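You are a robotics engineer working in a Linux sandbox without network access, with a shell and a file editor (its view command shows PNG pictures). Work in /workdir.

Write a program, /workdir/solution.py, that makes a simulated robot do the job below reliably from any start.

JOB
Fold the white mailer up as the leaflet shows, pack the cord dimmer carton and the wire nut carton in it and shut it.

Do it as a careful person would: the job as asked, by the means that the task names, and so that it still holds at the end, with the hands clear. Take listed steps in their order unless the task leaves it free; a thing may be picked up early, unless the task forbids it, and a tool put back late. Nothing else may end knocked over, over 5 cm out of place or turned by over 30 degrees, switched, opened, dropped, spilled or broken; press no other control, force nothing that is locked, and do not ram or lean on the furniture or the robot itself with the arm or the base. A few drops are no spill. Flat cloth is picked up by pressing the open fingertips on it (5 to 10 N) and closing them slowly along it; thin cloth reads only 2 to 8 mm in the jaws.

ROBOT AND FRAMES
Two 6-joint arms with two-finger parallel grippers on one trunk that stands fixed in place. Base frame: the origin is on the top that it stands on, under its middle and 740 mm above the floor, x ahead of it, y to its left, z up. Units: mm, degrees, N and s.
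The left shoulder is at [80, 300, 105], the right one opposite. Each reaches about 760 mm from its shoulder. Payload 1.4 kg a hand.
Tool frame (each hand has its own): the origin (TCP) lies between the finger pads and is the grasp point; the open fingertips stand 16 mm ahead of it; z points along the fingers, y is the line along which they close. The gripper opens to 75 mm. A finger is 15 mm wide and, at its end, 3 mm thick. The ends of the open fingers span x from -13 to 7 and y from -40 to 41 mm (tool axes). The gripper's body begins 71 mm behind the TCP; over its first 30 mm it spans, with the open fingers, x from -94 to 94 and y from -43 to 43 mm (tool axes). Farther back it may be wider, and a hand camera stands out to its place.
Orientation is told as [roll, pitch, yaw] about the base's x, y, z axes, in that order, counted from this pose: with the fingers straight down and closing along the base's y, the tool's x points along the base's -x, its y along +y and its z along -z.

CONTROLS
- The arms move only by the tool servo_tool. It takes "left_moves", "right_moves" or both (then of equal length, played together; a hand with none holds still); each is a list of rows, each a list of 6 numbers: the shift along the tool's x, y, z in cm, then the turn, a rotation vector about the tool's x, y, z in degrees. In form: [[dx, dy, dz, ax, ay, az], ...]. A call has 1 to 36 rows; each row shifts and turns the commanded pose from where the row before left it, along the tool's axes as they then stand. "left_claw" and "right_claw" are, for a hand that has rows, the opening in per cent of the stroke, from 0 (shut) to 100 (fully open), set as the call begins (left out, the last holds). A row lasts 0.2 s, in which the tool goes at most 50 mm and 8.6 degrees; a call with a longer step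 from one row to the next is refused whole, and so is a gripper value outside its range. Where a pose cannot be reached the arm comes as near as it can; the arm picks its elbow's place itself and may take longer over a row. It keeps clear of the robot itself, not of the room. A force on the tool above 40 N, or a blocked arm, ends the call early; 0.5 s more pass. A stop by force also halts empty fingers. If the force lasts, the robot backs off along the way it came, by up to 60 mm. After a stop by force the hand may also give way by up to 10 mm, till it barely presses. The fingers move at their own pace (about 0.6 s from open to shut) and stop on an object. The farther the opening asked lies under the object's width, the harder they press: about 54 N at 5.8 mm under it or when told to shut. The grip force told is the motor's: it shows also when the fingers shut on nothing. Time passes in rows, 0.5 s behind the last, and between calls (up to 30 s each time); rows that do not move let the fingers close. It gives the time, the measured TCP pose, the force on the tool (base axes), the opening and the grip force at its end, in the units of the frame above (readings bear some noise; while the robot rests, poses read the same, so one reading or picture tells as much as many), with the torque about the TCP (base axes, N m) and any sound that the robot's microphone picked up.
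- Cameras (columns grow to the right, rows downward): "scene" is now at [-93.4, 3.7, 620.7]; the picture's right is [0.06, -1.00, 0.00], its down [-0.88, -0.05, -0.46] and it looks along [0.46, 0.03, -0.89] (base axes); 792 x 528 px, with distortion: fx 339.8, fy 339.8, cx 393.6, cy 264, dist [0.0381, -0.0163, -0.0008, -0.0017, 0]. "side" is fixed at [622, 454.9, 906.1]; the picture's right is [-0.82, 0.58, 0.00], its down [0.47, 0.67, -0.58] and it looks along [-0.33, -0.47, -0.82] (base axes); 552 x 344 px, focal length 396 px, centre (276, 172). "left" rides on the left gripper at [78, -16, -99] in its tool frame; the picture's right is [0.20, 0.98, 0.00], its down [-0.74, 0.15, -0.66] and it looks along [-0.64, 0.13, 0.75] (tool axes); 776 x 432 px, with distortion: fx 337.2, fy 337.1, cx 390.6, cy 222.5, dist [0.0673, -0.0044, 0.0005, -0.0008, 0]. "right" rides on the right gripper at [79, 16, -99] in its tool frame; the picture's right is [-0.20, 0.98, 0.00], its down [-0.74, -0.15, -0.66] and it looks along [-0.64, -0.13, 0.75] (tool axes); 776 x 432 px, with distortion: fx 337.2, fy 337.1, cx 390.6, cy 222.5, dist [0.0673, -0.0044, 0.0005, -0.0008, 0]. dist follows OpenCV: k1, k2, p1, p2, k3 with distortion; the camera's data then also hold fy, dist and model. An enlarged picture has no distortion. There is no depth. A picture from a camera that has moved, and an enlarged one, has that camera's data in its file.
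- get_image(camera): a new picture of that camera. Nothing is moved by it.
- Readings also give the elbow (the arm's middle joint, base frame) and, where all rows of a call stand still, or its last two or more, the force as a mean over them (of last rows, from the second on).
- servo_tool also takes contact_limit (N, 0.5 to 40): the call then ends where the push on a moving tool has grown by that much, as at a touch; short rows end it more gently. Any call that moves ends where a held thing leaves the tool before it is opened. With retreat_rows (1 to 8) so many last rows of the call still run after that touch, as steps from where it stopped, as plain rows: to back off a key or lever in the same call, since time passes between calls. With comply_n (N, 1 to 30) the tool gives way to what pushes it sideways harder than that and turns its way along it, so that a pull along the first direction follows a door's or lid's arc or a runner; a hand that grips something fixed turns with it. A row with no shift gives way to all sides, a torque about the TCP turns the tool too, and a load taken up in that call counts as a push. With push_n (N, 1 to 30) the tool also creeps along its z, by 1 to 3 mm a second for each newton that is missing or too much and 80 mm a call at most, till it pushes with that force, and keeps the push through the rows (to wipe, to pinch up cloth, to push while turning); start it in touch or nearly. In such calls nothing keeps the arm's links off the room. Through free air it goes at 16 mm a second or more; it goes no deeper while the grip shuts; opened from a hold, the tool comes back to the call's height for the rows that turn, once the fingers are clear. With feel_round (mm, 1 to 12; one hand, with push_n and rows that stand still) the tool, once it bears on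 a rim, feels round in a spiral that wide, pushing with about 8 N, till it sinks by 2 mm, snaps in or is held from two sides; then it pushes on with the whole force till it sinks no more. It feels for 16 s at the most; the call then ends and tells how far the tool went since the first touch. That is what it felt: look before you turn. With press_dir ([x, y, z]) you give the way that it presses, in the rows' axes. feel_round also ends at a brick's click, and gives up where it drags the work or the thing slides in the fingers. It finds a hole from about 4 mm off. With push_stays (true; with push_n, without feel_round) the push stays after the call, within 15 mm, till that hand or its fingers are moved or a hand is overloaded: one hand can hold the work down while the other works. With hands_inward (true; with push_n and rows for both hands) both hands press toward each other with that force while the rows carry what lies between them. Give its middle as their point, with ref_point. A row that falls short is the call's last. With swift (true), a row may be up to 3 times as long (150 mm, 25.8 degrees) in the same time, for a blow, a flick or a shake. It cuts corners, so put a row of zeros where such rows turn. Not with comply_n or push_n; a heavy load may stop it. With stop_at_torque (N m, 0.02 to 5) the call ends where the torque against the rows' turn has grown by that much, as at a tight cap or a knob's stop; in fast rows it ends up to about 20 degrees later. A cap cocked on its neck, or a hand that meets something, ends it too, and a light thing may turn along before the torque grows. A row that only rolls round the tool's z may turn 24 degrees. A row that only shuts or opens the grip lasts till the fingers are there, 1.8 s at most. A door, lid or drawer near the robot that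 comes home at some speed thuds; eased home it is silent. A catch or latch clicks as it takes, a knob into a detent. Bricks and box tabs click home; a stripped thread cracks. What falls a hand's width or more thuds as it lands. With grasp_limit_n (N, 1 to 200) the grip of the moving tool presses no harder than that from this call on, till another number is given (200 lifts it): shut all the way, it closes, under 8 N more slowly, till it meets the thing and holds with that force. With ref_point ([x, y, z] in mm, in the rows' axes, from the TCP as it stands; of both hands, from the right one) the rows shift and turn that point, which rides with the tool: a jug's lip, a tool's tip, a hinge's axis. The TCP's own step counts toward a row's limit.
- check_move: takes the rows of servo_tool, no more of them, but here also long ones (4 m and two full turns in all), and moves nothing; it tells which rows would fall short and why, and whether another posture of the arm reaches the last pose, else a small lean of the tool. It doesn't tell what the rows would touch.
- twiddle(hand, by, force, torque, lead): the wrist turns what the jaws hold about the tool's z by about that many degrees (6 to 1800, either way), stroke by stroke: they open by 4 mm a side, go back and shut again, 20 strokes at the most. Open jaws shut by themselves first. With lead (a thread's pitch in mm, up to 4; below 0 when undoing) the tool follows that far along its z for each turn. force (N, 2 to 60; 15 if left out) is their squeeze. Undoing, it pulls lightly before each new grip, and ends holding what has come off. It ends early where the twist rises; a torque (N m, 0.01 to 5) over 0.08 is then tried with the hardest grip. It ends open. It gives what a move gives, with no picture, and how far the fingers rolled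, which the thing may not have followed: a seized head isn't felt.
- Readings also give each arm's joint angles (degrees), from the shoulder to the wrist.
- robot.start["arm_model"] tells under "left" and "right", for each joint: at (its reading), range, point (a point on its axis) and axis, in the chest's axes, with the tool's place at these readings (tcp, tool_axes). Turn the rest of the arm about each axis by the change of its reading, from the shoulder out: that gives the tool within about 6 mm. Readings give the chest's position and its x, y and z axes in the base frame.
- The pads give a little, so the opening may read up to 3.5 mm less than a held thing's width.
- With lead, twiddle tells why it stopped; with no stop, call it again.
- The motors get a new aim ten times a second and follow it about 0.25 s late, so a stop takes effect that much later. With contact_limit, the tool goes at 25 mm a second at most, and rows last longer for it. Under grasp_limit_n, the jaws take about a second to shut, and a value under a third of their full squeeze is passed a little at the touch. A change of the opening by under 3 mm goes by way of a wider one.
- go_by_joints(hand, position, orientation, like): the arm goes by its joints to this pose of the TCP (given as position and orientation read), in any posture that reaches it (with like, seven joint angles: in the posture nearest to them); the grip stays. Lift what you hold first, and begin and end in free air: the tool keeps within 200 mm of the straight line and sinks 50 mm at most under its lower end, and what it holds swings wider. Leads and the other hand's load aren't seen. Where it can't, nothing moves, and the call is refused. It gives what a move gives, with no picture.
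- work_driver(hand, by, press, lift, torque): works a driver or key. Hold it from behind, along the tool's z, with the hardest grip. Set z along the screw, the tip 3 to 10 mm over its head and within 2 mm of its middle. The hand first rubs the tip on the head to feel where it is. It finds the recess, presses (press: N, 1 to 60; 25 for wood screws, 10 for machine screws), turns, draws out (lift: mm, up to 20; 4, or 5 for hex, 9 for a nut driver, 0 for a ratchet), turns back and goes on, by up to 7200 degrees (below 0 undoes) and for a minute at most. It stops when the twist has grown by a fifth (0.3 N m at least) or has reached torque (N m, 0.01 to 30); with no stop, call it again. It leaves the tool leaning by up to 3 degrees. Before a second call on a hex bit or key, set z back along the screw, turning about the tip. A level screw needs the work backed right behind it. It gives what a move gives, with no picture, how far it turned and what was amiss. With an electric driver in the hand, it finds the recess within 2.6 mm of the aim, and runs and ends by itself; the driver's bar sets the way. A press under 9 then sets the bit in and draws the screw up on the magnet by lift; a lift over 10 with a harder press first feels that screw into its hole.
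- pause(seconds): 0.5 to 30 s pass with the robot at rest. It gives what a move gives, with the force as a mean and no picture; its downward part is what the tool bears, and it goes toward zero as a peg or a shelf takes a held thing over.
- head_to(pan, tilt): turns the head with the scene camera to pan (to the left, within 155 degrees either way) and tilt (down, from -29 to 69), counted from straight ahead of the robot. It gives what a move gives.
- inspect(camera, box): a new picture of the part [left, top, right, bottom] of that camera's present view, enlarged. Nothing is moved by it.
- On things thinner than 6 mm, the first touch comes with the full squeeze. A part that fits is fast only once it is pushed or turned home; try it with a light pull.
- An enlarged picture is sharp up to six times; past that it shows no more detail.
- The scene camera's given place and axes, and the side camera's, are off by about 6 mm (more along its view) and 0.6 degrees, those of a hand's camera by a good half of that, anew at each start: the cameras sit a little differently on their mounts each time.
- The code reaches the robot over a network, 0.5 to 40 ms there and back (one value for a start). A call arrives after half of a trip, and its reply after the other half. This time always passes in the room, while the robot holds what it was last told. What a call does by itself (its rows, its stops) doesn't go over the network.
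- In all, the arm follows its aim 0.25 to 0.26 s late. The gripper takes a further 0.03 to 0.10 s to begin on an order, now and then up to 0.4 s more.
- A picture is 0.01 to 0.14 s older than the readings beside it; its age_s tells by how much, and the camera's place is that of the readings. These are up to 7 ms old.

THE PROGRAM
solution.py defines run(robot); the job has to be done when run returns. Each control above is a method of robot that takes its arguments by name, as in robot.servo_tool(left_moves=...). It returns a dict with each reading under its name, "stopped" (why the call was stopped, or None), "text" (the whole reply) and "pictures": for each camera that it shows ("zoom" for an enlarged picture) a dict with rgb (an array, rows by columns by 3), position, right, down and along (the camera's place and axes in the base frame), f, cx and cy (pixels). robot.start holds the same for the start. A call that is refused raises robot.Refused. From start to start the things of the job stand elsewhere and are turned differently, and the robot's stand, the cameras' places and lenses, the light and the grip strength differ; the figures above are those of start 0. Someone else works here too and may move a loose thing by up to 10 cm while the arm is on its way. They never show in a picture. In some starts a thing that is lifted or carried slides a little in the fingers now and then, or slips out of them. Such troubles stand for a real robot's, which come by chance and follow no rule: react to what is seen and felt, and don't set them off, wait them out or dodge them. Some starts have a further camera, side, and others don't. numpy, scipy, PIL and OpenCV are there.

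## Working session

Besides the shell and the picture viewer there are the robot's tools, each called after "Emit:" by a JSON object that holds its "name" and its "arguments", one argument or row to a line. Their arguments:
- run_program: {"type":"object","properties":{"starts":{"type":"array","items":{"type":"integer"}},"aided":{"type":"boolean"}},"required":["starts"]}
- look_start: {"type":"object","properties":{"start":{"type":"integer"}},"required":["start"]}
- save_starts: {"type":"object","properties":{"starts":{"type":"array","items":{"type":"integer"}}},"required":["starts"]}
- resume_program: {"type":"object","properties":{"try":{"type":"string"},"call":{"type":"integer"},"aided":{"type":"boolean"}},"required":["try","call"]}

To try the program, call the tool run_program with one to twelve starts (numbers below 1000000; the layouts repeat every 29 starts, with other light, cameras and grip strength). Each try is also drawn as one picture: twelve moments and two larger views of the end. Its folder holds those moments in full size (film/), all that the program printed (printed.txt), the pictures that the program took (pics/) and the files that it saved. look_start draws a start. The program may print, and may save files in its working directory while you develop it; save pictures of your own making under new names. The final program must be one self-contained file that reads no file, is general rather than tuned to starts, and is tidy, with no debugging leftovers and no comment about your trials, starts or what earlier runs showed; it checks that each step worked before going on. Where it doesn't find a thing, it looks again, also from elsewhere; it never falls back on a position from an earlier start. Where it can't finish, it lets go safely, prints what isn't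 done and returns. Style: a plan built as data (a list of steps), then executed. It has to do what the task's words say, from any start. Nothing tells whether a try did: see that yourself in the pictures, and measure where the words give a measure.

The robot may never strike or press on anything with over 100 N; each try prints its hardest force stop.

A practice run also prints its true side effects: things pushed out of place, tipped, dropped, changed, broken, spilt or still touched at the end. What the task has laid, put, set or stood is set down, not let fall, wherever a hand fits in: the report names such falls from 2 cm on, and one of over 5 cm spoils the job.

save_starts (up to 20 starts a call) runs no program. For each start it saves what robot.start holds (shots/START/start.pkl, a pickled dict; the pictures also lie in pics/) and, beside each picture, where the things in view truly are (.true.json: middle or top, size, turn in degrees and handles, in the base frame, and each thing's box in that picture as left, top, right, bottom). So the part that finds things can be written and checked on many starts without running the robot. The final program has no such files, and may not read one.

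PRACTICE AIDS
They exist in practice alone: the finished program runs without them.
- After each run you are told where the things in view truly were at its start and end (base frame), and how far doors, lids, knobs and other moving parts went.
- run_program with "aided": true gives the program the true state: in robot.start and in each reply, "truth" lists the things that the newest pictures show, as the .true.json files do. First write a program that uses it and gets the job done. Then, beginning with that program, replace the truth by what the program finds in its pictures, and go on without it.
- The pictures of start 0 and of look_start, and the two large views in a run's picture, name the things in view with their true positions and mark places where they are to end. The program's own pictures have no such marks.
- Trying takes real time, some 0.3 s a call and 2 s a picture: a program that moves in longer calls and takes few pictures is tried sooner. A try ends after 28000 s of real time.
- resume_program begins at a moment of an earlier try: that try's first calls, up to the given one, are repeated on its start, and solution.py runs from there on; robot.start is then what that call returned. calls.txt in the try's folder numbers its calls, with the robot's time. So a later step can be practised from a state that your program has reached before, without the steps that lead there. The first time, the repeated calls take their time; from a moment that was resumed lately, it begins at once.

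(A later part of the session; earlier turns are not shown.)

```bash
cd /workdir && cp solution.py bak/dev_092.py && cp bak/solution_091.py solution.py && cat src/a_geom.py
```

```text
import itertools
import re
from collections import Counter, namedtuple
from contextlib import contextmanager, suppress
from functools import cached_property

import cv2
import numpy as np
from scipy.optimize import least_squares
from scipy.spatial import ConvexHull
from scipy.spatial.distance import cdist
from scipy.spatial.transform import Rotation


class Trouble(Exception):
    """A step did not go as it should."""


class Stuck(Exception):
    """The job cannot go on."""


# ---------------------------------------------------------------- poses

X, Y, Z = np.eye(3)


def unit(v):
    v = np.asarray(v, float)
    return v / np.linalg.norm(v)


def pose(p=(0, 0, 0), R=np.eye(3)):
    T = np.eye(4)
    T[:3, :3], T[:3, 3] = R, p
    return T


def rot(axis, degrees):
    return cv2.Rodrigues(unit(axis) * np.radians(degrees))[0]


def turn(point, axis, degrees):
    """The turn about a line."""
    R = rot(axis, degrees)
    return pose(np.asarray(point, float) - R @ point, R)


def twist(x):
    return pose(x[:3], cv2.Rodrigues(np.radians(x[3:6]))[0])


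def untwist(T):
    return np.r_[T[:3, 3], np.degrees(cv2.Rodrigues(T[:3, :3])[0][:, 0])]


def flat(x, y, yaw):
    return pose((x, y, 0), rot(Z, yaw))


def yaw_of(T):
    return np.degrees(np.arctan2(T[1, 0], T[0, 0]))


def inv(T):
    return pose(-T[:3, :3].T @ T[:3, 3], T[:3, :3].T)


def apply(T, points):
    return np.asarray(points, float) @ T[:3, :3].T + T[:3, 3]


def gap(A, B):
    """Millimetres and degrees between two poses."""
    d = untwist(inv(A) @ B)
    return np.linalg.norm(d[:3]), np.linalg.norm(d[3:])


def line(A, B, mm=30, deg=7):
    """Poses from A (left out) to B, at most mm and deg apart."""
    d, a = gap(A, B)
    n = max(1, int(np.ceil(max(d / mm, a / deg))))
    step = untwist(inv(A) @ B)
    return [A @ twist(step * (i + 1) / n) for i in range(n)]


def raised(T, dz):
    return pose((0, 0, dz)) @ T


def block(x, y, z):
    return np.array(list(itertools.product(x, y, z)), float)


def distance(points, a, b):
    """How near the points come to the stretch from a to b."""
    points, way = points - a, np.subtract(b, a)
    return np.linalg.norm(points - np.outer(np.clip(points @ way / (way @ way + 1e-9), 0, 1), way), axis=1).min()


# ---------------------------------------------------------------- arm kinematics

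SIDE = {'left': 1, 'right': -1}
OTHER = {'left': 'right', 'right': 'left'}
LOW = np.array([-148, -88, 2, -88, 2, -118.])
HIGH = np.array([173, 118, 175, 88, 178, 118.])
STIFFNESS = np.array([300, 400, 300, 14, 14, 8.5]) * 1000
SAG = np.array([0, 1.3, 0, 7, 5, 0]) / 1000
MAST = (0, 0, 0), (-160, 0, 540)
PLATE = np.array([35, 100, 3])
UPPER, FORE, FORE_BEND, WRIST, HAND_Z, HAND_X = 264.0, 252.25, 13.76, 74.0, 166.3, 44.0


def joints_for(hand, T):
    """The joint angles for a tool pose; the elbow's is below its range if the pose is too far."""
    s, R = SIDE[hand], T[:3, :3]
    wrist = T[:3, 3] - HAND_Z * R[:, 2] - HAND_X * R[:, 0] - [60, 300 * s, 105]
    swing = np.arctan2(wrist[1], wrist[0])
    out = np.array([np.cos(swing), np.sin(swing), 0])
    across = np.array([-out[1], out[0], 0])
    pitch = (np.arctan2(R[:, 2] @ out, R[2, 2]) + np.pi / 4) % (2 * np.pi) - np.pi / 4
    r, z = wrist @ out - 20 - WRIST * np.sin(pitch), wrist[2] - WRIST * np.cos(pitch)
    c = (r * r + z * z - UPPER ** 2 - FORE ** 2) / (2 * UPPER * FORE)
    bend = np.arccos(np.clip(c, -1, 1))
    shoulder = np.arctan2(r, z) - np.arctan2(FORE * np.sin(bend), UPPER + FORE * np.cos(bend))
    elbow = bend + np.radians(FORE_BEND)
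    back = np.sin(pitch) * Z - np.cos(pitch) * out
    roll = np.arctan2(R[:, 1] @ back, -R[:, 0] @ back)
    tilt = np.pi / 2 + s * np.arcsin(np.clip(R[:, 2] @ across, -1, 1))
    q = np.degrees([-s * swing, shoulder, elbow, pitch - shoulder - elbow, tilt, -s * roll])
    if abs(c) > 1:
        q[2] = -100
    return q


def links(hand, q):
    """The frames from the arm's foot to its tool."""
    s = SIDE[hand]
    frames = [pose((60, 300 * s, 105), rot(Z, -s * q[0]))]
    for p, axis, angle in (((20, 0, 0), Y, q[1]), ((0, 0, UPPER), Y, q[2] - FORE_BEND),
                           ((0, 0, FORE), Y, q[3] + FORE_BEND), ((0, 0, WRIST), X, -s * (q[4] - 90)),
                           ((0, 0, 0), Z, -s * q[5]), ((HAND_X, 0, HAND_Z), Z, 0)):
        frames.append(frames[-1] @ pose(p, rot(axis, angle)))
    return frames


def sag(q):
    """How far the hand's weight bends each joint beyond its reading."""
    upper, fore, pitch, tilt = np.radians([q[1], q[1] + q[2] - FORE_BEND, q[1:4].sum(), q[4] - 90])
    wrist = (WRIST + 76 * np.cos(tilt)) * np.sin(pitch)
    reach = UPPER * np.sin(upper) + FORE * np.sin(fore) + wrist
    return SAG * [0, reach, 0, wrist, 76 * np.sin(tilt) * np.cos(pitch), 0]


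def read_pose(reply, hand):
    R = Rotation.from_euler('xyz', reply[hand + '_orientation'], degrees=True).as_matrix()
    return pose(reply[hand + '_position'], R @ np.diag([-1., 1., -1.]))


def hand_parts(width):
    """The fingers, the gripper's body, the wrist and the camera as convex sets of points in the tool's frame."""
    outline = (7, 16, 2), (-4, 16, 2), (7, -60, 26), (-44, -59, 26), (-96, -58, 26)
    fingers = [np.array([(x, s * (width / 2 + y), z) for x, z, thick in outline for y in (0, thick)]) for s in (1, -1)]
    camera = np.array([(x, y, z) for x, z in ((0, -105), (62, -106), (86, -84), (107, -108), (81, -130)) for y in (-30, 30)])
    return fingers + [block((-96, -44, 7), (-45, 45), (-90, -62)), block((-75, -13), (-31, 31), (-195, -90)), camera]


HAND = np.vstack(hand_parts(75))
HAND_HULLS = [ConvexHull(part).equations for part in hand_parts(75)]


class Arm:
    """One arm, with what its readings are off by: in the joints, at the foot and at the camera."""

    def __init__(self, hand):
        self.hand, self.foot = hand, np.array([60, 300 * SIDE[hand], 0])
        self.errors = np.zeros((3, 6))
        self.solids, self.rest = [], None  # boxes in the room to keep off, and where to park because of them

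    def joints(self, T):
        q = joints_for(self.hand, inv(twist(self.errors[1])) @ T) - self.errors[0]
        return q - sag(q - sag(q))

    def at(self, q):
        return twist(self.errors[1]) @ links(self.hand, q + sag(q) + self.errors[0])[-1]

    def margin(self, T):
        q = self.joints(T)
        return min((q - LOW).min(), (HIGH - q).min())

    def within(self, T):
        """T, or if it lies just beyond the joints' ranges, the nearest pose that does not."""
        if self.margin(T) > 0.5:
            return T
        near = self.at(least_squares(lambda q: untwist(inv(T) @ self.at(q)) * [3, 3, 3, 1, 1, 1],
                                     np.clip(self.joints(T), LOW + 1, HIGH - 1), bounds=(LOW + 0.5, HIGH - 0.5)).x)
        if np.greater(gap(T, near), (3, 8)).any():
            raise Trouble('a pose is out of the %s arm\'s reach' % self.hand)
        return near

    def room(self, T):
        """The least of the joints' margin and the distances from the own arm, its base plate, the mast and the solids."""
        q, points = self.joints(T), apply(T, HAND)
        frames = links(self.hand, q)
        shoulder, elbow = (F[:3, 3] for F in frames[1:3])
        motor = apply(frames[3], [(-75, 0, 74)])
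        plate = np.linalg.norm(np.maximum(abs(points - self.foot) - PLATE, 0), axis=1).min()
        solids = [(abs(P - middle) - half).max(1).min() - spare
                  for middle, half in self.solids for P, spare in ((points, 20), (np.vstack([motor, elbow]), 55))]
        return min((q - LOW).min(), (HIGH - q).min(), distance(points, self.foot, self.foot + 125 * Z) - 66, plate - 10,
                   distance(points, shoulder, elbow) - 45, distance(points, *MAST) - 50, distance(motor, *MAST) - 85, *solids)

    def parking(self, swung):
        return parked(self.hand, swung) if self.rest is None else self.rest

    def between(self, A, B):
        """Poses from A (left out) to B, joint by joint."""
        a, b = self.joints(A), self.joints(B)
        for n in itertools.count(max(1, int(abs(b - a).max() / 12))):
            path = [self.at(a + (b - a) * k / n) for k in range(n + 1)]
            if all(np.less(gap(P, Q), (42, 8)).all() for P, Q in zip(path, path[1:])):
                return path[1:]

    def along(self, A, B, bulge=0):
        """Poses from A (left out) to B that keep the hand's height and its lean, on a curve round the arm's foot."""
        path, (a, b) = self.between(A, B), (apply(T, TIP)[2] for T in (A, B))
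        shares = np.linspace(0, 1, len(path) + 1)[1:]
        return [pose(unit((T[:3, 3] - self.foot) * [1, 1, 0]) * bulge * np.sin(np.pi * share))
                @ raised(T, a + (b - a) * share - apply(T, TIP)[2]) for share, T in zip(shares, path)]

    def clearance(self, path):
        """How well the hand keeps clear of the table and the robot on this path; below zero it does not."""
        low = [apply(T, HAND)[:, 2].min() for T in path]
        return min(min(low) - min(low[0] - 6, low[-1] - 6, 30), min(map(self.room, path)) + 10)

    def true(self, reading):
        return self.at(joints_for(self.hand, reading))

    def reading(self, T):
        return links(self.hand, self.joints(T))[-1]

    def loaded(self, T, force, at=(1, 0, 16)):
        """Where to aim so that the soft joints rest at T while the tool's point `at` exerts this force."""
        q, point = self.joints(T), apply(T, at)
        slope = np.array([apply(self.at(q + 0.01 * e), at) - point for e in np.eye(6)]) / np.radians(0.01)
        return self.at(q + np.degrees(slope @ force / STIFFNESS))
```

```bash
cd /workdir && cat src/b_rig.py src/f_job.py
```

```text
# ---------------------------------------------------------------- driving the arms

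TIP = (1, 0, 16)


def rows_through(aims):
    return [(untwist(inv(A) @ B) * [.1, .1, .1, 1, 1, 1]).tolist() for A, B in zip(aims, aims[1:])]


class Rig:
    """The robot, commanded in true poses."""

    def __init__(self, robot):
        self.robot, self.reply = robot, robot.start
        self.arm = {h: Arm(h) for h in SIDE}
        self.aim = {h: read_pose(self.reply, h) for h in SIDE}
        self.clicks = 0

    def now(self, hand):
        return self.arm[hand].true(read_pose(self.reply, hand))

    def goal(self, hand):
        return self.arm[hand].true(self.aim[hand])

    def width(self, hand):
        return self.reply[hand + '_width']

    def can_follow(self, hand, path):
        """Asks the robot whether the arm would get along this path without meeting itself."""
        aims = [self.arm[hand].reading(T) for T in path[::-1 - len(path) // 36][::-1]]
        return (min(map(self.arm[hand].margin, path)) > 0.5
                and 'fall short' not in self.robot.check_move(**{hand + '_moves': rows_through([self.aim[hand]] + aims)})['text'])

    def play(self, paths, widths=None, strict=False, **options):
        """Runs one list of poses for each hand. Unless it is strict, the move goes on
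        where card leaves the fingers, and once after a stop by force."""
        rows, stops = {}, 0
        for hand, path in paths.items():
            aims = [self.aim[hand]] + [self.arm[hand].reading(self.arm[hand].within(T)) for T in path]
            rows[hand] = [T for A, B in zip(aims, aims[1:]) for T in line(A, B, 49, 8.55)]
        while any(rows.values()):
            count, call = min(36, max(len(r) for r in rows.values())), dict(options)
            for hand, aims in rows.items():
                rows[hand] = aims = aims + (aims[-1:] or [self.aim[hand]]) * (count - len(aims))
                call[hand + '_moves'] = rows_through([self.aim[hand]] + aims[:count])
                if widths and hand in widths:
                    call[hand + '_claw'] = float(np.clip(widths[hand] / 0.75, 0, 100))
            self.reply = self.robot.servo_tool(**call)
            options.pop('grasp_limit_n', None)
            stop, short = self.reply['stopped'], 'out of reach' in self.reply['text']
            if stop:
                rows = {hand: rows.get(hand, [self.aim[hand]] * count) for hand in SIDE}
            for hand, aims in rows.items():
                self.aim[hand] = read_pose(self.reply, hand) if stop or short else aims[count - 1]
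            self.clicks += 'click' in self.reply['text']
            if short:
                raise Trouble('an arm fell short of its pose')
            if not stop:
                rows = {hand: aims[count:] for hand, aims in rows.items()}
                continue
            stops += 1
            if strict or stops > (3 if 'left the tool' in stop else 1):
                raise Trouble(stop)
            row = re.search(r'row (\d+)', stop)
            k = min(int(row[1]), count) - 1 if row else count - 1
            rows = {hand: line(self.aim[hand], aims[k], 10) + aims[k + 1:] for hand, aims in rows.items()}

    def go(self, hand, *poses, width=None, mm=30, deg=7, **options):
        """Moves one hand straight through the poses."""
        path = [self.goal(hand)]
        for T in poses:
            path += line(path[-1], T, mm, deg)
        self.play({hand: path[1:]}, None if width is None else {hand: width}, **options)

    def lower(self, hand, T):
        """Goes down to T gently. A touch on the last few millimetres is as it should be."""
        try:
            self.go(hand, T, strict=True, contact_limit=20)
        except Trouble:
            if gap(self.now(hand), T)[0] > 7:
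                raise

    def grip(self, hand, width, force=200, rows=3):
        self.play({hand: [self.goal(hand)] * rows}, {hand: width}, grasp_limit_n=force)

    def go_both(self, targets, widths=None, mm=30, deg=7):
        """Moves the hands straight to their poses, at the same time."""
        self.play({h: line(self.goal(h), T, mm, deg) for h, T in targets.items()}, widths)

    def travel(self, targets, widths=None):
        """Moves the hands through free air, joint by joint."""
        self.play({h: self.arm[h].between(self.goal(h), T) for h, T in targets.items()}, widths)

    def anchor(self, hand, goal=None):
        """Tells the arm its aim (or a new goal) outright, so that no error of the steps before stays in it."""
        T = self.aim[hand] if goal is None else self.arm[hand].reading(goal)
        angles = Rotation.from_matrix(T[:3, :3] @ np.diag([-1., 1., -1.])).as_euler('xyz', degrees=True)
        self.reply = self.robot.go_by_joints(hand=hand, position=T[:3, 3].tolist(), orientation=angles.tolist(),
                                             like=np.ravel(self.reply[hand + '_joint angles']).tolist())
        self.aim[hand] = T

    def steer(self, paths, axes=(1, 1, 1), rows=4, rounds=3, most=30):
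        """Follows the paths against a load: along `axes`, what the tips trail by is added to the aim."""
        lead = {h: np.zeros(3) for h in paths}
        count = max(len(p) for p in paths.values())
        for first in range(0, count + rounds * rows, rows):
            parts = {h: p[first:first + rows] or p[-1:] for h, p in paths.items()}
            self.play({h: [pose(lead[h]) @ T for T in part] for h, part in parts.items()})
            trail = {h: (apply(part[-1], TIP) - apply(self.now(h), TIP)) * axes for h, part in parts.items()}
            worst = max(np.linalg.norm(t) for t in trail.values())
            if first + rows >= count and worst < 1.2:
                break
            for hand in paths:
                lead[hand] += trail[hand]
                lead[hand] *= min(1, most / (np.linalg.norm(lead[hand]) + 1e-9))
        return worst

    def wait(self, seconds):
        self.reply = self.robot.pause(seconds=seconds)


def tool(point, side, lean=(0, 0), at=TIP):
    """The tool pose that has its point `at` on `point`, its x toward `side`, and leans toward x and y."""
    z = -unit([np.tan(np.radians(lean[0])), np.tan(np.radians(lean[1])), 1])
    x = unit(np.asarray(side, float) - z * (z @ side))
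    R = np.column_stack([x, np.cross(z, x), z])
    return pose(np.asarray(point, float) - R @ at, R)


def toward(azimuth):
    return np.array([np.cos(np.radians(azimuth)), np.sin(np.radians(azimuth)), 0])


def leaning(azimuth, tilt, spin):
    """The axes of a tool that stands with its x toward `spin` and is then leant toward `azimuth`."""
    return rot(toward(azimuth + 90), tilt) @ np.column_stack([toward(spin), toward(spin - 90), -Z])


def placed(point, R, at=TIP):
    return pose(np.asarray(point, float) - R @ at, R)


def pointing(point, back, side):
    """The tool with its tip on `point`, its wrist toward `back` and its x toward `side`."""
    z = -unit(back)
    x = unit(np.asarray(side, float) - z * (z @ side))
    return placed(point, np.column_stack([x, np.cross(z, x), z]))


def poking(point, normal, R):
    """The shut tool with its tip against a face at `point`."""
    tip = np.array([(x, y, 16) for x in (-4, 7) for y in (-2, 2)]) @ R.T
    middle = tip.mean(0)
    return pose(point - middle + normal * ((middle - tip) @ normal).max(), R)


def backed(T, mm):
    return T @ pose((0, 0, -mm))


def sided(hand, T):
    """A pose of the left hand, or its mirror image for the right one."""
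    mirror = np.diag([1., SIDE[hand], 1, 1])
    return mirror @ T @ mirror


def level(T):
    return flat(T[0, 3], T[1, 3], yaw_of(T))


def parked(hand, swung=0):
    """A pose in which the arm leaves the work in view; it can be swung outward about its foot."""
    return sided(hand, turn((60, 300, 0), Z, swung) @ placed((270, 300, 150), leaning(180, 30, 120)))


# ---------------------------------------------------------------- the robot at its work

Carton = namedtuple('Carton', 'colour size level')
CARTONS = {'cord dimmer carton': Carton('blue', (110, 50, 18), 3), 'wire nut carton': Carton('red', (75, 48, 18), 21)}
Stand = namedtuple('Stand', 'hand own_place place')
HALF_TURN = flat(0, 0, 180)
MAP_CENTRE, MAP_SPAN, MAP_STEP = np.array([150, 0, 0]), 750, 5


def map_cells(points):
    """The columns and rows of these points in the map of the table."""
    return np.round((np.asarray(points)[..., :2] - MAP_CENTRE[:2] + MAP_SPAN) / MAP_STEP).astype('i4')


class Job(Rig):
    """The robot, with what it knows of the mailer, the cartons and the free table top."""

    def __init__(self, robot):
        super().__init__(robot)
        self.calibration = Calibration(self.arm)
        self.box, self.angles = flat(250, 50, 0), Counter()
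        self.seen, self.bare = np.zeros((2,) + (2 * MAP_SPAN // MAP_STEP + 1,) * 2, bool)
        self.wide, self.cartons, self.stand = None, {}, None
        self.table_edge, self.home = None, None

    def on(self, hand, T):
        """A pose for the left hand at the turned box, or its mirror image for the right one, in the base frame."""
        return self.box @ HALF_TURN @ sided(hand, T)

    def route(self, hand, T):
        """A way through free air, where need be by way of a parking pose."""
        arm = self.arm[hand]
        routes = [[self.goal(hand)] + [parked(hand, swung) for swung in by] + [T] for by in ((), (0,), (45,))]
        routes = [sum(map(arm.between, stops, stops[1:]), stops[:1]) for stops in routes]
        return max(routes, key=lambda route: min(arm.clearance(route), 0))[1:]

    def clears_box(self, path):
        """Whether an open hand on this path keeps clear of the parts of the mailer that stand up."""
        points = each(placed_panels(self.box, self.angles)[RIMS[0]], RIMS[1])
        points = np.insert(points[points[:, 2] > 10], 3, 1, axis=1).T
        return all(((planes @ inv(T) @ points).max(0) > 8).all() for T in path for planes in HAND_HULLS)

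    def reach(self, targets, widths=None, **options):
        self.play({hand: self.route(hand, T) for hand, T in targets.items()}, widths, **options)
        for hand in targets:
            if np.greater(gap(read_pose(self.reply, hand), self.aim[hand]), (4, 1.2)).any():
                self.anchor(hand)

    def park(self, swung=0):
        targets = {h: arm.parking(swung) for h, arm in self.arm.items() if gap(self.goal(h), arm.parking(swung))[0] > 15}
        try:
            self.reach(targets)
        except Trouble:
            for hand, T in targets.items():
                self.anchor(hand, T)

    def withdraw(self):
        """Lets go of whatever is held and takes the hands away from the work."""
        for hand in SIDE:
            T = self.now(hand)
            if T[2, 3] < 140:
                with suppress(Trouble):
                    self.go(hand, T, width=max(self.width(hand) + 8, 26), grasp_limit_n=200)
                    ways = [backed(T, 70), raised(backed(T, 35), 40), raised(T, 60), backed(T, 35)]
                    self.go(hand, next((way for way in ways if self.can_follow(hand, line(T, way, 15))), T), mm=15)
        self.park()

    def view(self, camera='scene', points=None):
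        """A new picture; one of the scene is enlarged on the points, if any are given."""
        if points is None:
            picture = self.robot.get_image(camera=camera)['pictures'][camera]
        else:
            uv, size = self.wide.project(points), np.array(self.wide.rgb.shape[1::-1])
            half = min((np.ptp(uv, axis=0) / size).max() + 0.05, 0.98) * size / 2
            middle = np.clip((uv.min(0) + uv.max(0)) / 2, half, size - half)
            box = np.r_[middle - half, middle + half].astype(int).tolist()
            picture = self.robot.inspect(camera=camera, box=box)['pictures']['zoom']
        view = View(picture, self.reply, camera)
        view.pose = self.calibration.camera(*view.sight)
        if camera == 'scene' and points is None:
            self.wide = view
        return view

    def map_table(self, view):
        self.seen |= view.from_above(view.free, MAP_CENTRE, MAP_SPAN, MAP_STEP) > 0.5
        self.bare |= view.from_above(view.bare(), MAP_CENTRE, MAP_SPAN, MAP_STEP) > 0.5

    def table_top(self):
        """The cells of the map that lie within the table's outline."""
        bare = cv2.morphologyEx(self.bare.astype('u1'), cv2.MORPH_OPEN, np.ones((5, 5)))
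        return cv2.fillConvexPoly(np.zeros_like(bare), cv2.convexHull(cv2.findNonZero(bare)), 1)

    def close_view(self):
        return self.view(points=np.vstack([apply(self.box, points) for points, _ in card_faces(self.angles)]))

    def measure(self, view, expected):
        """Fits the mailer's pose and creases to the picture; tells whether it is well seen."""
        def state(x):
            return view.pose, box @ flat(*x[:3]), Counter({**angles, **{c: angles[c] + d for c, d in zip(free, x[3:])}})

        angles, fits = Counter({**self.angles, **expected}), []
        box = shift_onto_edges(view, self.box, angles, 120, 6, range(-28, 29, 4), below=70, every=3)
        box = shift_onto_edges(view, box, angles, 8, 2, range(-3, 4), below=70)
        for wall in ('back', 'front'):
            if angles[wall] and wall not in expected:
                angles[wall] = fold_onto_edges(view, box, angles, wall, angles[wall] - 10, angles[wall] + 10)
        change = {crease: angle - self.angles[crease] for crease, angle in expected.items()}
        for share in (1, 0.5, 0):
            fit = Counter({**angles, **{crease: self.angles[crease] + share * d for crease, d in change.items()}})
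            for crease, d in change.items():
                span = 12 + abs(d) * min(share, 1 - share)
                fit[crease] = fold_onto_edges(view, box, fit, crease, fit[crease] - span, fit[crease] + span)
            fits.append(fit)
        angles = max(fits, key=lambda fit: edge_match(view, box, fit, 2)[0])
        free = [crease for crease in PANELS if crease in expected or angles[crease]]
        spread = [6 if crease in (*expected, 'front', 'back') else 0.6 for crease in free]
        x, _, on_edge = trace(view, state, [5, 5, 2] + spread, (3, 2.5, 2.5))
        seen = on_edge.sum() > 0.5 * len(on_edge) + 20
        self.box, self.angles = state(x)[1], state(x)[2] if seen else self.angles
        return seen

    def look(self, expected=()):
        """Finds how the mailer lies and how far its creases are folded, given those that are expected to have changed."""
        expected, last = dict(expected), self.box
        for swung in (0, 0, 45, 45):
            before = self.box
            if self.measure(self.close_view(), expected) and gap(before, self.box)[0] < 30:
                return
            if gap(before, self.box)[0] < 30 or swung:
                self.park(45)
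                self.box = shift_onto_edges(self.view(), last, {**self.angles, **expected}, 160, 8, range(0, 360, 6), every=4)
        self.box = last
        raise Trouble('the mailer is not seen')

    def confirm(self):
        """Makes sure, just before touching it, that the mailer still lies where it was seen."""
        view = self.close_view()
        found = shift_onto_edges(view, self.box, self.angles, 120, 6, range(-28, 29, 4), every=4)
        found = shift_onto_edges(view, found, self.angles, 8, 2, range(-3, 4))
        here, there = (edge_match(view, box, self.angles, 3)[0] for box in (self.box, found))
        if np.greater(gap(self.box, found), (6, 2.5)).any() and there > here + 25:
            raise Trouble('the mailer was moved')

    def spot(self, view, name, guess, radius):
        """The pose of a carton near `guess`, if the picture shows it there."""
        colour, (length, width, height), _ = CARTONS[name]
        likeness, faces = view.tinted(colour), carton_faces(length, width, height)
        _, place = search(view, likeness, faces, guess, range(0, 360, 15), radius, 4, 12)
        fits = [search(view, likeness, faces, T, range(-12, 13, 2), 6, 1.5, 12)
                for T in (place, place @ flat(0, 0.2 * width, 180))]
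        stripe = block(np.linspace(-0.4, 0.4, 9) * length, [-0.4 * width], [height])
        whiteness = [sample(view.rgb.min(2), view.project(apply(T, stripe))[None]).mean() for _, T in fits]
        return fits[np.argmax(whiteness)][1] if max(fits[0][0], fits[1][0]) > 0.1 else None

    def find_carton(self, name):
        """Where a carton was left; else looks for it from the head, with the arms here and there, then from the hands."""
        if name in self.cartons:
            return self.cartons.pop(name)
        for swung in (0, 45):
            self.park(swung)
            place = self.spot(self.view(), name, flat(*MAP_CENTRE[:2], 0), 720)
            if place is not None:
                return place
        for hand, swung in itertools.product(SIDE, (25, 50, 0, 75)):
            T = sided(hand, turn((60, 300, 0), Z, swung) @ placed((280, 300, 150), leaning(180, 15, 240)))
            if self.arm[hand].room(T) < 0:
                continue
            self.reach({hand: T}, {hand: 75})
            view = self.view(hand)
            self.map_table(view)
            place = self.spot(view, name, level(T), 300)
            if place is not None:
                return place
        raise Trouble('the %s is not seen' % name)
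```

```bash
cd /workdir && cat src/g_ready.py src/e_cal.py src/c_card.py
```

```text
# ---------------------------------------------------------------- getting ready

WORK = flat(280, 0, 30)


def find_blank(job):
    for pan, tilt in ((0, 62), (35, 55), (-35, 55)):
        job.reply = job.robot.head_to(pan=pan, tilt=tilt)
        view = job.view()
        score, job.box = search(view, view.card(), card_faces({}), flat(250, 50, 0), range(0, 360, 6), 380, 6)
        if score > 0.4 and view.bare().mean() > 0.08:
            break
    else:
        raise Trouble('the flat mailer is not seen')
    if gap(job.box, WORK)[0] > 340:
        raise Stuck('the mailer does not lie where both hands can work on it')
    if pan:
        job.reply = job.robot.head_to(pan=0, tilt=62)
    for hand in SIDE:
        job.anchor(hand)


def calibrate(job, count):
    """Takes pictures of the blank until `count` from each hand agree, and fits the robot's errors to them."""
    calibration = job.calibration
    job.park(45)
    calibration.blanks.append([*job.box[:2, 3], yaw_of(job.box)])
    if not calibration.add(job.close_view()):
        raise Trouble('the blank is not well seen')
    agree = calibration.solve()
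    for hand in SIDE:
        kept, blank = len(calibration.sightings), flat(*calibration.blanks[-1])
        for T in viewpoints(job.arm[hand], job.arm[OTHER[hand]], blank, count + 2 - agree[hand], len(calibration.blanks)):
            job.travel({hand: T})
            calibration.add(job.view(hand))
        job.park(45)
        job.box = blank
        job.look()
        if np.greater(gap(job.box, blank), (4, 1.2)).any():
            del calibration.sightings[kept:]
            raise Trouble('the mailer was moved')
        agree = calibration.solve()
    job.wide.pose = calibration.camera(*job.wide.sight)
    if min(agree[hand] for hand in SIDE) < 0.6 * count or not agree['scene']:
        raise Trouble('too few pictures agree')


def survey(job):
    """Maps the table top and chooses a place for the box where all of its floor is borne."""
    for swung in (45, 0):
        job.park(swung)
        job.map_table(job.view())
    column, row = map_cells((0, 0))
    job.table_edge = MAP_STEP * (job.table_top()[row, column:].sum() - 0.5)
    job.home = flat(min(job.table_edge - 58, 285), 0, 180)
    if job.home[0, 3] < 235:
        raise Trouble('the table is too narrow')


def least_under(distances, name, places):
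    """For each place of a carton, the least of the map's distances under it."""
    length, width, _ = CARTONS[name].size
    outline = block(np.linspace(-length, length, 5) / 2, np.linspace(-width, width, 3) / 2, [0])
    cells = np.clip(map_cells([apply(place, outline) for place in places]), 0, len(distances) - 1)
    return distances[cells[..., 1], cells[..., 0]].min(1)


def bare_room(job, name, place):
    """For each cell of the table's map, how far it is from the table's edge and from things other than this carton."""
    bare = cv2.medianBlur((job.bare | ~job.seen).astype('u1'), 5)
    cv2.circle(bare, map_cells(place[:3, 3]).tolist(), int(CARTONS[name].size[0] / 2 + 25) // MAP_STEP, 1, -1)
    for arm in job.arm.values():
        cv2.rectangle(bare, *map_cells([arm.foot - PLATE, arm.foot + PLATE]).tolist(), 0, -1)
    return cv2.distanceTransform(bare & job.table_top(), cv2.DIST_L2, 5) * MAP_STEP


def carton_grips(shift=0, skew=0, lean=0):
    """The two poses, against a carton, of a hand that holds it across its width."""
    return [flat(shift, 0, skew) @ tool((0, 0, 5), s * X, (lean, 0)) for s in (1, -1)]


def grip_room(arm, T):
    """The room that the hand has at this grip, above it and on its way to the box."""
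    room = min(arm.room(T), arm.room(raised(T, 55)))
    way = arm.along(raised(T, 25), sided(arm.hand, tool((290, 260, 30), Y))) if room > 0 else []
    return min([room] + [8 + arm.room(P) for P in way])


def choose_grip(job, hand, name, place):
    """The plainest grip that the arm can get to, if any, and whether it is straight: not askew, leaning or off the middle."""
    ways = itertools.product(np.linspace(-0.3, 0.3, 5) * CARTONS[name].size[0], (0, -30, 30), (0, -12, 12, -22, 22))
    for way in sorted(ways, key=lambda way: np.abs(way).sum()):
        for grip in sorted(carton_grips(*way), key=lambda grip: -grip_room(job.arm[hand], place @ grip)):
            T, above = place @ grip, raised(place @ grip, 55)
            down = line(above, raised(T, -2), 12)
            if job.arm[hand].room(T) > -15 and job.clears_box(down) and job.can_follow(hand, job.route(hand, above) + down):
                return grip, np.allclose(way, 0)
    return None, False


def draw_out(job, hand, name, place):
    """Draws a carton that lies too near the robot for any grip into the open, under a fingertip. Gives its new place."""
    arm, (length, width, height) = job.arm[hand], CARTONS[name].size
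    ways = list(itertools.product((60, 100), range(0, 360, 20)))
    goals = [pose(mm * toward(azimuth)) @ place for mm, azimuth in ways]
    merits = [min(margin, 12) * 4 + min(25, max(grip_room(arm, goal @ grip) for grip in carton_grips()))
              for goal, margin in zip(goals, least_under(bare_room(job, name, place), name, goals))]
    points = apply(place, block((15 - length / 2, length / 2 - 15), (15 - width / 2, width / 2 - 15), [height]))
    for k in np.argsort(merits)[::-1][:4]:
        mm, azimuth = ways[k]
        touches = [poking(point, Z, leaning(azimuth, tilt, spin))
                   for point in points for tilt in (20, 35) for spin in range(0, 360, 30)]
        for T in sorted(touches, key=arm.room, reverse=True)[:10]:
            path = line(T, pose(mm * toward(azimuth)) @ T, 15)
            if job.can_follow(hand, job.route(hand, raised(T, 40)) + [raised(P, -4) for P in [T] + path]):
                job.reach({hand: raised(T, 40)})
                job.go(hand, raised(T, 8), T, mm=16)
                job.go(hand, arm.loaded(T, -10 * Z), *[arm.loaded(P, 3 * toward(azimuth) - 10 * Z) for P in path])
                job.go(hand, path[-1], raised(path[-1], 40))
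                return goals[k]
    raise Trouble('the arm cannot get at the %s' % name)


def take(job, name, place):
    """Grips a carton, after a look from close by. Gives the hand, its grip and whether that is straight."""
    hand = 'left' if place[1, 3] > 0 else 'right'
    for _ in range(5):
        job.grip(hand, 75)
        grip, straight = choose_grip(job, hand, name, place)
        if grip is None:
            job.grip(hand, 0)
            place = draw_out(job, hand, name, place)
            continue
        job.reach({hand: raised(place @ grip, 55)})
        seen = job.spot(job.view(hand), name, place, 130)
        if seen is None:
            raise Trouble('the %s is gone' % name)
        seen = min(seen, seen @ HALF_TURN, key=lambda T: gap(place, T)[1])
        there, place = np.less(gap(place, seen), (20, 15)).all(), seen
        if there and job.can_follow(hand, [raised(place @ grip, z) for z in (35, 25, 12, 0)]):
            job.go(hand, raised(place @ grip, 35), raised(place @ grip, 22), mm=20)
            job.lower(hand, place @ grip)
            job.grip(hand, 0, 22)
            if -5 < job.width(hand) - CARTONS[name].size[1] < (5 if straight else 22):
                return hand, grip, straight
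            break
    raise Trouble('the %s is not in the fingers' % name)


def carrying_way(job, hand, goals, height):
    """A way at this height to the first of the goals that the arm can get to, or None."""
    arm, lifted = job.arm[hand], raised(job.goal(hand), height)
    ways = ([lifted] + arm.along(lifted, raised(T, height), bulge) for T in goals if arm.room(T) > 5 for bulge in (0, 50, 100))
    return next((way for way in ways if min(map(arm.room, way)) > -15 and job.clears_box(way[1:])
                 and job.can_follow(hand, way + [raised(way[-1], -height)])), None)


def set_down(job, name, hand, grip, spots):
    """Carries the held carton to the first of the spots that the arm can get to, and lets go of it there."""
    way = carrying_way(job, hand, (spot @ K @ grip for spot in spots for K in (np.eye(4), HALF_TURN)), 16)
    if way is None:
        raise Trouble('there is no free place for the %s' % name)
    goal = raised(way[-1], -16)
    job.play({hand: way}, strict=True)
    job.lower(hand, raised(goal, -1))
    job.grip(hand, job.width(hand) + 14)
    job.go(hand, raised(goal, 55))
    job.cartons[name] = level(goal @ inv(grip))


def needed_room(job):
    """For each cell of the table's map, how far it is from where the blank or a hand will pass."""
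    free = np.ones(job.seen.shape, 'u1')
    for K in [job.box] + line(job.box, WORK, 15, 4):
        for points, _ in card_faces({}):
            cv2.fillConvexPoly(free, map_cells(apply(K, points)), 0)
    for x in (job.home[0, 3], 310):
        cv2.circle(free, map_cells((x, 0)).tolist(), 230 // MAP_STEP, 0, -1)
    cv2.fillConvexPoly(free, cv2.convexHull(map_cells(apply(job.home, block((-45, 30), (-275, 275), [0])))), 0)
    return cv2.distanceTransform(free, cv2.DIST_L2, 5) * MAP_STEP


def free_places(job, arm, name, place):
    """Places for a carton that are out of the way and from which it can be taken again, the best first."""
    spots = np.array([flat(x, y * SIDE[arm.hand], yaw)
                      for x, y, yaw in itertools.product(range(-30, 330, 10), range(120, 560, 10), range(0, 180, 15))])
    margins = least_under(np.minimum(bare_room(job, name, place), needed_room(job)), name, spots)
    merits = np.minimum(margins, 30) - np.linalg.norm(spots[:, :3, 3] - place[:3, 3], axis=1) / 40
    return (spots[k] for k in np.argsort(-merits)
            if margins[k] > 6 and any(grip_room(arm, spots[k] @ grip) > 12 for grip in carton_grips()))


def clear_away(job, name):
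    """Moves a carton aside if it lies in the way of the folding."""
    place = job.find_carton(name)
    if least_under(needed_room(job), name, [place]) > 12:
        job.cartons[name] = place
        return
    spots = free_places(job, job.arm['left' if place[1, 3] > 0 else 'right'], name, place)
    hand, grip, _ = take(job, name, place)
    set_down(job, name, hand, grip, itertools.islice(spots, 150))


def press_points(job, path):
    """For both hands, a pose on the blank that has room all along its path."""
    stages, options = path[::max(1, len(path) // 3)] + path[-1:], {}
    for hand, arm in job.arm.items():
        options[hand] = []
        for point, spin in itertools.product(((0, 118), (0, 180), (82, 108), (85, 55), (-85, 108), (-85, 55), (-170, 55)),
                                             range(0, 360, 30)):
            T = sided(hand, tool((*point, 3), toward(spin)))
            room = min(arm.room(P) for P in [K @ T for K in stages] + [raised(K @ T, 50) for K in (path[0], path[-1])])
            if room > 0 and (path[-1] @ T)[0, 3] < min(job.table_edge - 15, 345):
                options[hand].append((min(room, 25) - abs(spin - 180) / 40 - abs(point[0]) / 40, T))
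    pairs = [(a + b, {'left': A, 'right': B}) for (a, A), (b, B) in itertools.product(*options.values())
             if cdist(apply(A, HAND), apply(B, HAND)).min() > 100 and gap(A, B)[0] > 200]
    if not pairs:
        raise Trouble('the hands cannot both reach the blank')
    return max(pairs, key=lambda pair: pair[0])[1]


def draw_blank(job):
    """Draws the blank under both hands' fingertips to where it is folded."""
    for _ in range(3):
        job.look()
        if np.less(gap(job.box, WORK), (14, 5)).all():
            return
        path = [job.box] + line(job.box, WORK, 12, 3)
        holds = press_points(job, path)
        job.reach({h: raised(job.box @ T, 50) for h, T in holds.items()}, {h: 30 for h in SIDE})
        job.confirm()
        job.go_both({h: raised(job.box @ T, 8) for h, T in holds.items()})
        job.go_both({h: raised(job.box @ T, -3.5) for h, T in holds.items()}, mm=6)
        sink = {h: np.clip(3.5 + (16 - job.reply[h + '_ft_force'][2]) / 4, 1.5, 6) for h in SIDE}
        job.steer({h: [raised(K @ T, -sink[h]) for K in path] for h, T in holds.items()}, (1, 1, 0))
        job.go_both({h: raised(WORK @ T, -sink[h]) for h, T in holds.items()})
        job.go_both({h: raised(WORK @ T, 50) for h, T in holds.items()})
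        job.box = WORK
        job.park(45)
    raise Trouble('the blank does not follow the fingers')


# ---------------------------------------------------------------- calibration on the flat blank

ERROR_SPREAD = np.repeat([2, 2, 5, .8, 3, .3] * 2 + [9, .6], 3)


class Calibration:
    """Finds what the arms' readings and the cameras' poses are off by, from pictures of the flat blank."""

    def __init__(self, arms):
        self.arms, self.scene = arms, np.zeros(6)
        self.sightings, self.blanks = [], []

    def camera(self, name, told, reading):
        """The true pose of a camera, from the pose told for it and the reading of its hand."""
        if name in SIDE:
            return self.arms[name].true(reading) @ inv(reading) @ told @ twist(self.arms[name].errors[2])
        return pose(told[:3, 3]) @ twist(self.scene) @ pose(R=told[:3, :3])

    def add(self, view):
        """Keeps the camera's pose against the newest blank; tells whether the picture shows that well."""
        guess = flat(*self.blanks[-1])
        for blank in (guess, search(view, view.card(), card_faces({}), guess, range(-6, 7, 2), 40, 4)[1]):
            first = inv(blank) @ view.pose
            x, cov, on_edge = trace(view, lambda x: (first @ twist(x), np.eye(4), {}), [20] * 3 + [5] * 3,
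                                    (28, 16, 8, 4, 2), white=True)
            if on_edge.sum() > 50 and on_edge.mean() > 0.75:
                noise = np.diag([.3] * 3 + [.07] * 3) ** 2 * (1 if view.sight[0] in SIDE else 0.1)
                weights = np.linalg.inv(np.linalg.cholesky(cov + noise))
                self.sightings.append((view.sight, len(self.blanks) - 1, first @ twist(x), weights))
                return True
        return False

    def solve(self):
        """Fits all errors at once; tells how many pictures from each camera agree with them."""
        def misfit(x):
            self.arms['left'].errors, self.arms['right'].errors = x[:36].reshape(2, 3, 6)
            self.scene, self.blanks = x[36:42], list(x[42:].reshape(-1, 3))
            return np.ravel([weights @ untwist(inv(flat(*self.blanks[k]) @ seen) @ self.camera(*sight))
                             for sight, k, seen, weights in self.sightings])

        x = np.r_[np.zeros(42), np.ravel(self.blanks)]
        prior, first = 1 / np.r_[ERROR_SPREAD, np.full(len(x) - 42, 50)] ** 2, x.copy()
        for tolerance in (100, 30, 10, 5, 3, 3):
            off = misfit(x)
            slope = np.array([misfit(x + 1e-4 * e) - off for e in np.eye(len(x))]).T / 1e-4
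            trust = np.repeat(1 / (1 + (off.reshape(-1, 6) ** 2).mean(1) / tolerance ** 2) ** 2, 6)
            x = x - np.linalg.solve(slope.T * trust @ slope + np.diag(prior), slope.T * trust @ off + prior * (x - first))
        agree = abs(misfit(x).reshape(-1, 6)).max(1) < 7
        return Counter(sight[0] for (sight, *_), good in zip(self.sightings, agree) if good)


def viewpoints(arm, idle, blank, count, seed):
    """A round of poses, as unlike each other as can be, from which the hand's camera sees the blank."""
    def safe(T, height=42, room=8):
        points = apply(T, HAND)
        return (points[:, 2].min() > height and points[:, 0].min() > 20 and points[:, 1].max() < 560 - 100 * (height > 40)
                and arm.room(T) > room and min(distance(points, a, b) for a, b in zip(other, other[1:])) > 125)

    random, options = np.random.default_rng(seed), []
    home, other = arm.parking(45), [F[:3, 3] for F in links(idle.hand, joints_for(idle.hand, idle.parking(45)))]
    for _ in range(2500):
        azimuth, spin, tilt, x, y, height = random.uniform((0, 0, 0, -130, -90, 45), (360, 360, 58, 90, 90, 110))
        R = leaning(azimuth, tilt, spin)
        eye, along = R @ (78, 0, -115) + height * Z, R @ (-.64, 0, .75)
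        T = placed(apply(blank, (x, y, height)) - (eye - along * eye[2] / along[2]), R)
        if along[2] < -0.5 and safe(T):
            options.append(T)
    joints = np.array([arm.joints(T) for T in [home] + options]) * [1, 1, 1, 1, 1, .4]
    tour, novelty = [home, home], np.linalg.norm(joints[1:] - joints[0], axis=1)
    while len(tour) < count + 2 and novelty.max(initial=0) > 0:
        k = novelty.argmax()
        T, novelty[k] = options[k], 0
        legs = [arm.between(A, T) + arm.between(T, B) for A, B in zip(tour, tour[1:])]
        detours = [len(leg) - len(arm.between(A, B)) for leg, A, B in zip(legs, tour, tour[1:])]
        fits = (i for i in np.argsort(detours)[:2] if all(safe(P, 30, 0) for P in legs[i]))
        for i in itertools.islice(fits, 1):
            tour.insert(i + 1, T)
            novelty = np.minimum(novelty, np.linalg.norm(joints[1:] - joints[k + 1], axis=1))
    return tour[1:-1]


# ---------------------------------------------------------------- the mailer
# Its frame lies under the middle of its floor, x toward the front wall. Outlines are those of the flat blank.
# Left and right are as seen from before the front wall.

def both_halves(half):
    return half + [(x, -y) for x, y in reversed(half)]


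def mailer_panels():
    """For each panel: its parent, a point on its crease, the crease's axis and its outline."""
    panels = {
        'floor': (None, None, None, both_halves([(51.5, 88.3), (-51.5, 88.3)])),
        'front': ('floor', (51.5, 0), -Y, both_halves([(114.6, 85), (51.5, 85)])),
        'back': ('floor', (-51.5, 0), Y, both_halves([(-51.5, 85), (-114.5, 85)])),
        'lid': ('back', (-114.5, 0), Y, both_halves([(-114.5, 77), (-213.6, 77)])),
        'flap': ('lid', (-213.6, 0), Y, both_halves([(-213.6, 72.7), (-252, 72.7), (-266, 66.8), (-271.9, 53)]))}
    ear = [(112.8, 85), (111.3, 108.3), (97, 132.7), (54.5, 132.7), (54.5, 85)]
    for hand, s in SIDE.items():
        for name, parent, y, outline in (
                ('front ear', 'front', 85, ear),
                ('back ear', 'back', 85, [(-x, y) for x, y in reversed(ear)]),
                ('outer', 'floor', 88.3, [(53.4, 88.3), (53.4, 151.3), (-53.4, 151.3), (-53.4, 88.3)]),
                ('top', hand + ' outer', 151.3, [(49.4, 151.3), (49.4, 158), (-49.4, 158), (-49.4, 151.3)]),
                ('inner', hand + ' top', 158, [(49.4, 158), (46.3, 219.65), (-46.3, 219.65), (-49.4, 158)]),
                ('wing', 'lid', 77, [(-116.7, 77), (-121.5, 94), (-131.1, 108), (-144.3, 120.6), (-160, 131.1),
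                                     (-189.2, 131.1), (-208.5, 77)])):
            panels[hand + ' ' + name] = (parent, (0, -s * y), -s * X, [(a, -s * b) for a, b in outline])
    return panels


PANELS = mailer_panels()


def folded(angles):
    """For each panel, the pose that takes it from the flat blank to where these crease angles put it."""
    frames = {}
    for name, (parent, point, axis, _) in PANELS.items():
        frames[name] = frames[parent] if parent else np.eye(4)
        if angles.get(name):
            frames[name] = frames[name] @ turn((*point, 1.5), axis, angles[name])
    return frames


def placed_panels(box, angles):
    return box @ np.array(list(folded(angles).values()))


def lineage(name):
    """A panel and those that it hangs on."""
    return [name] + lineage(PANELS[name][0]) if name else []
```

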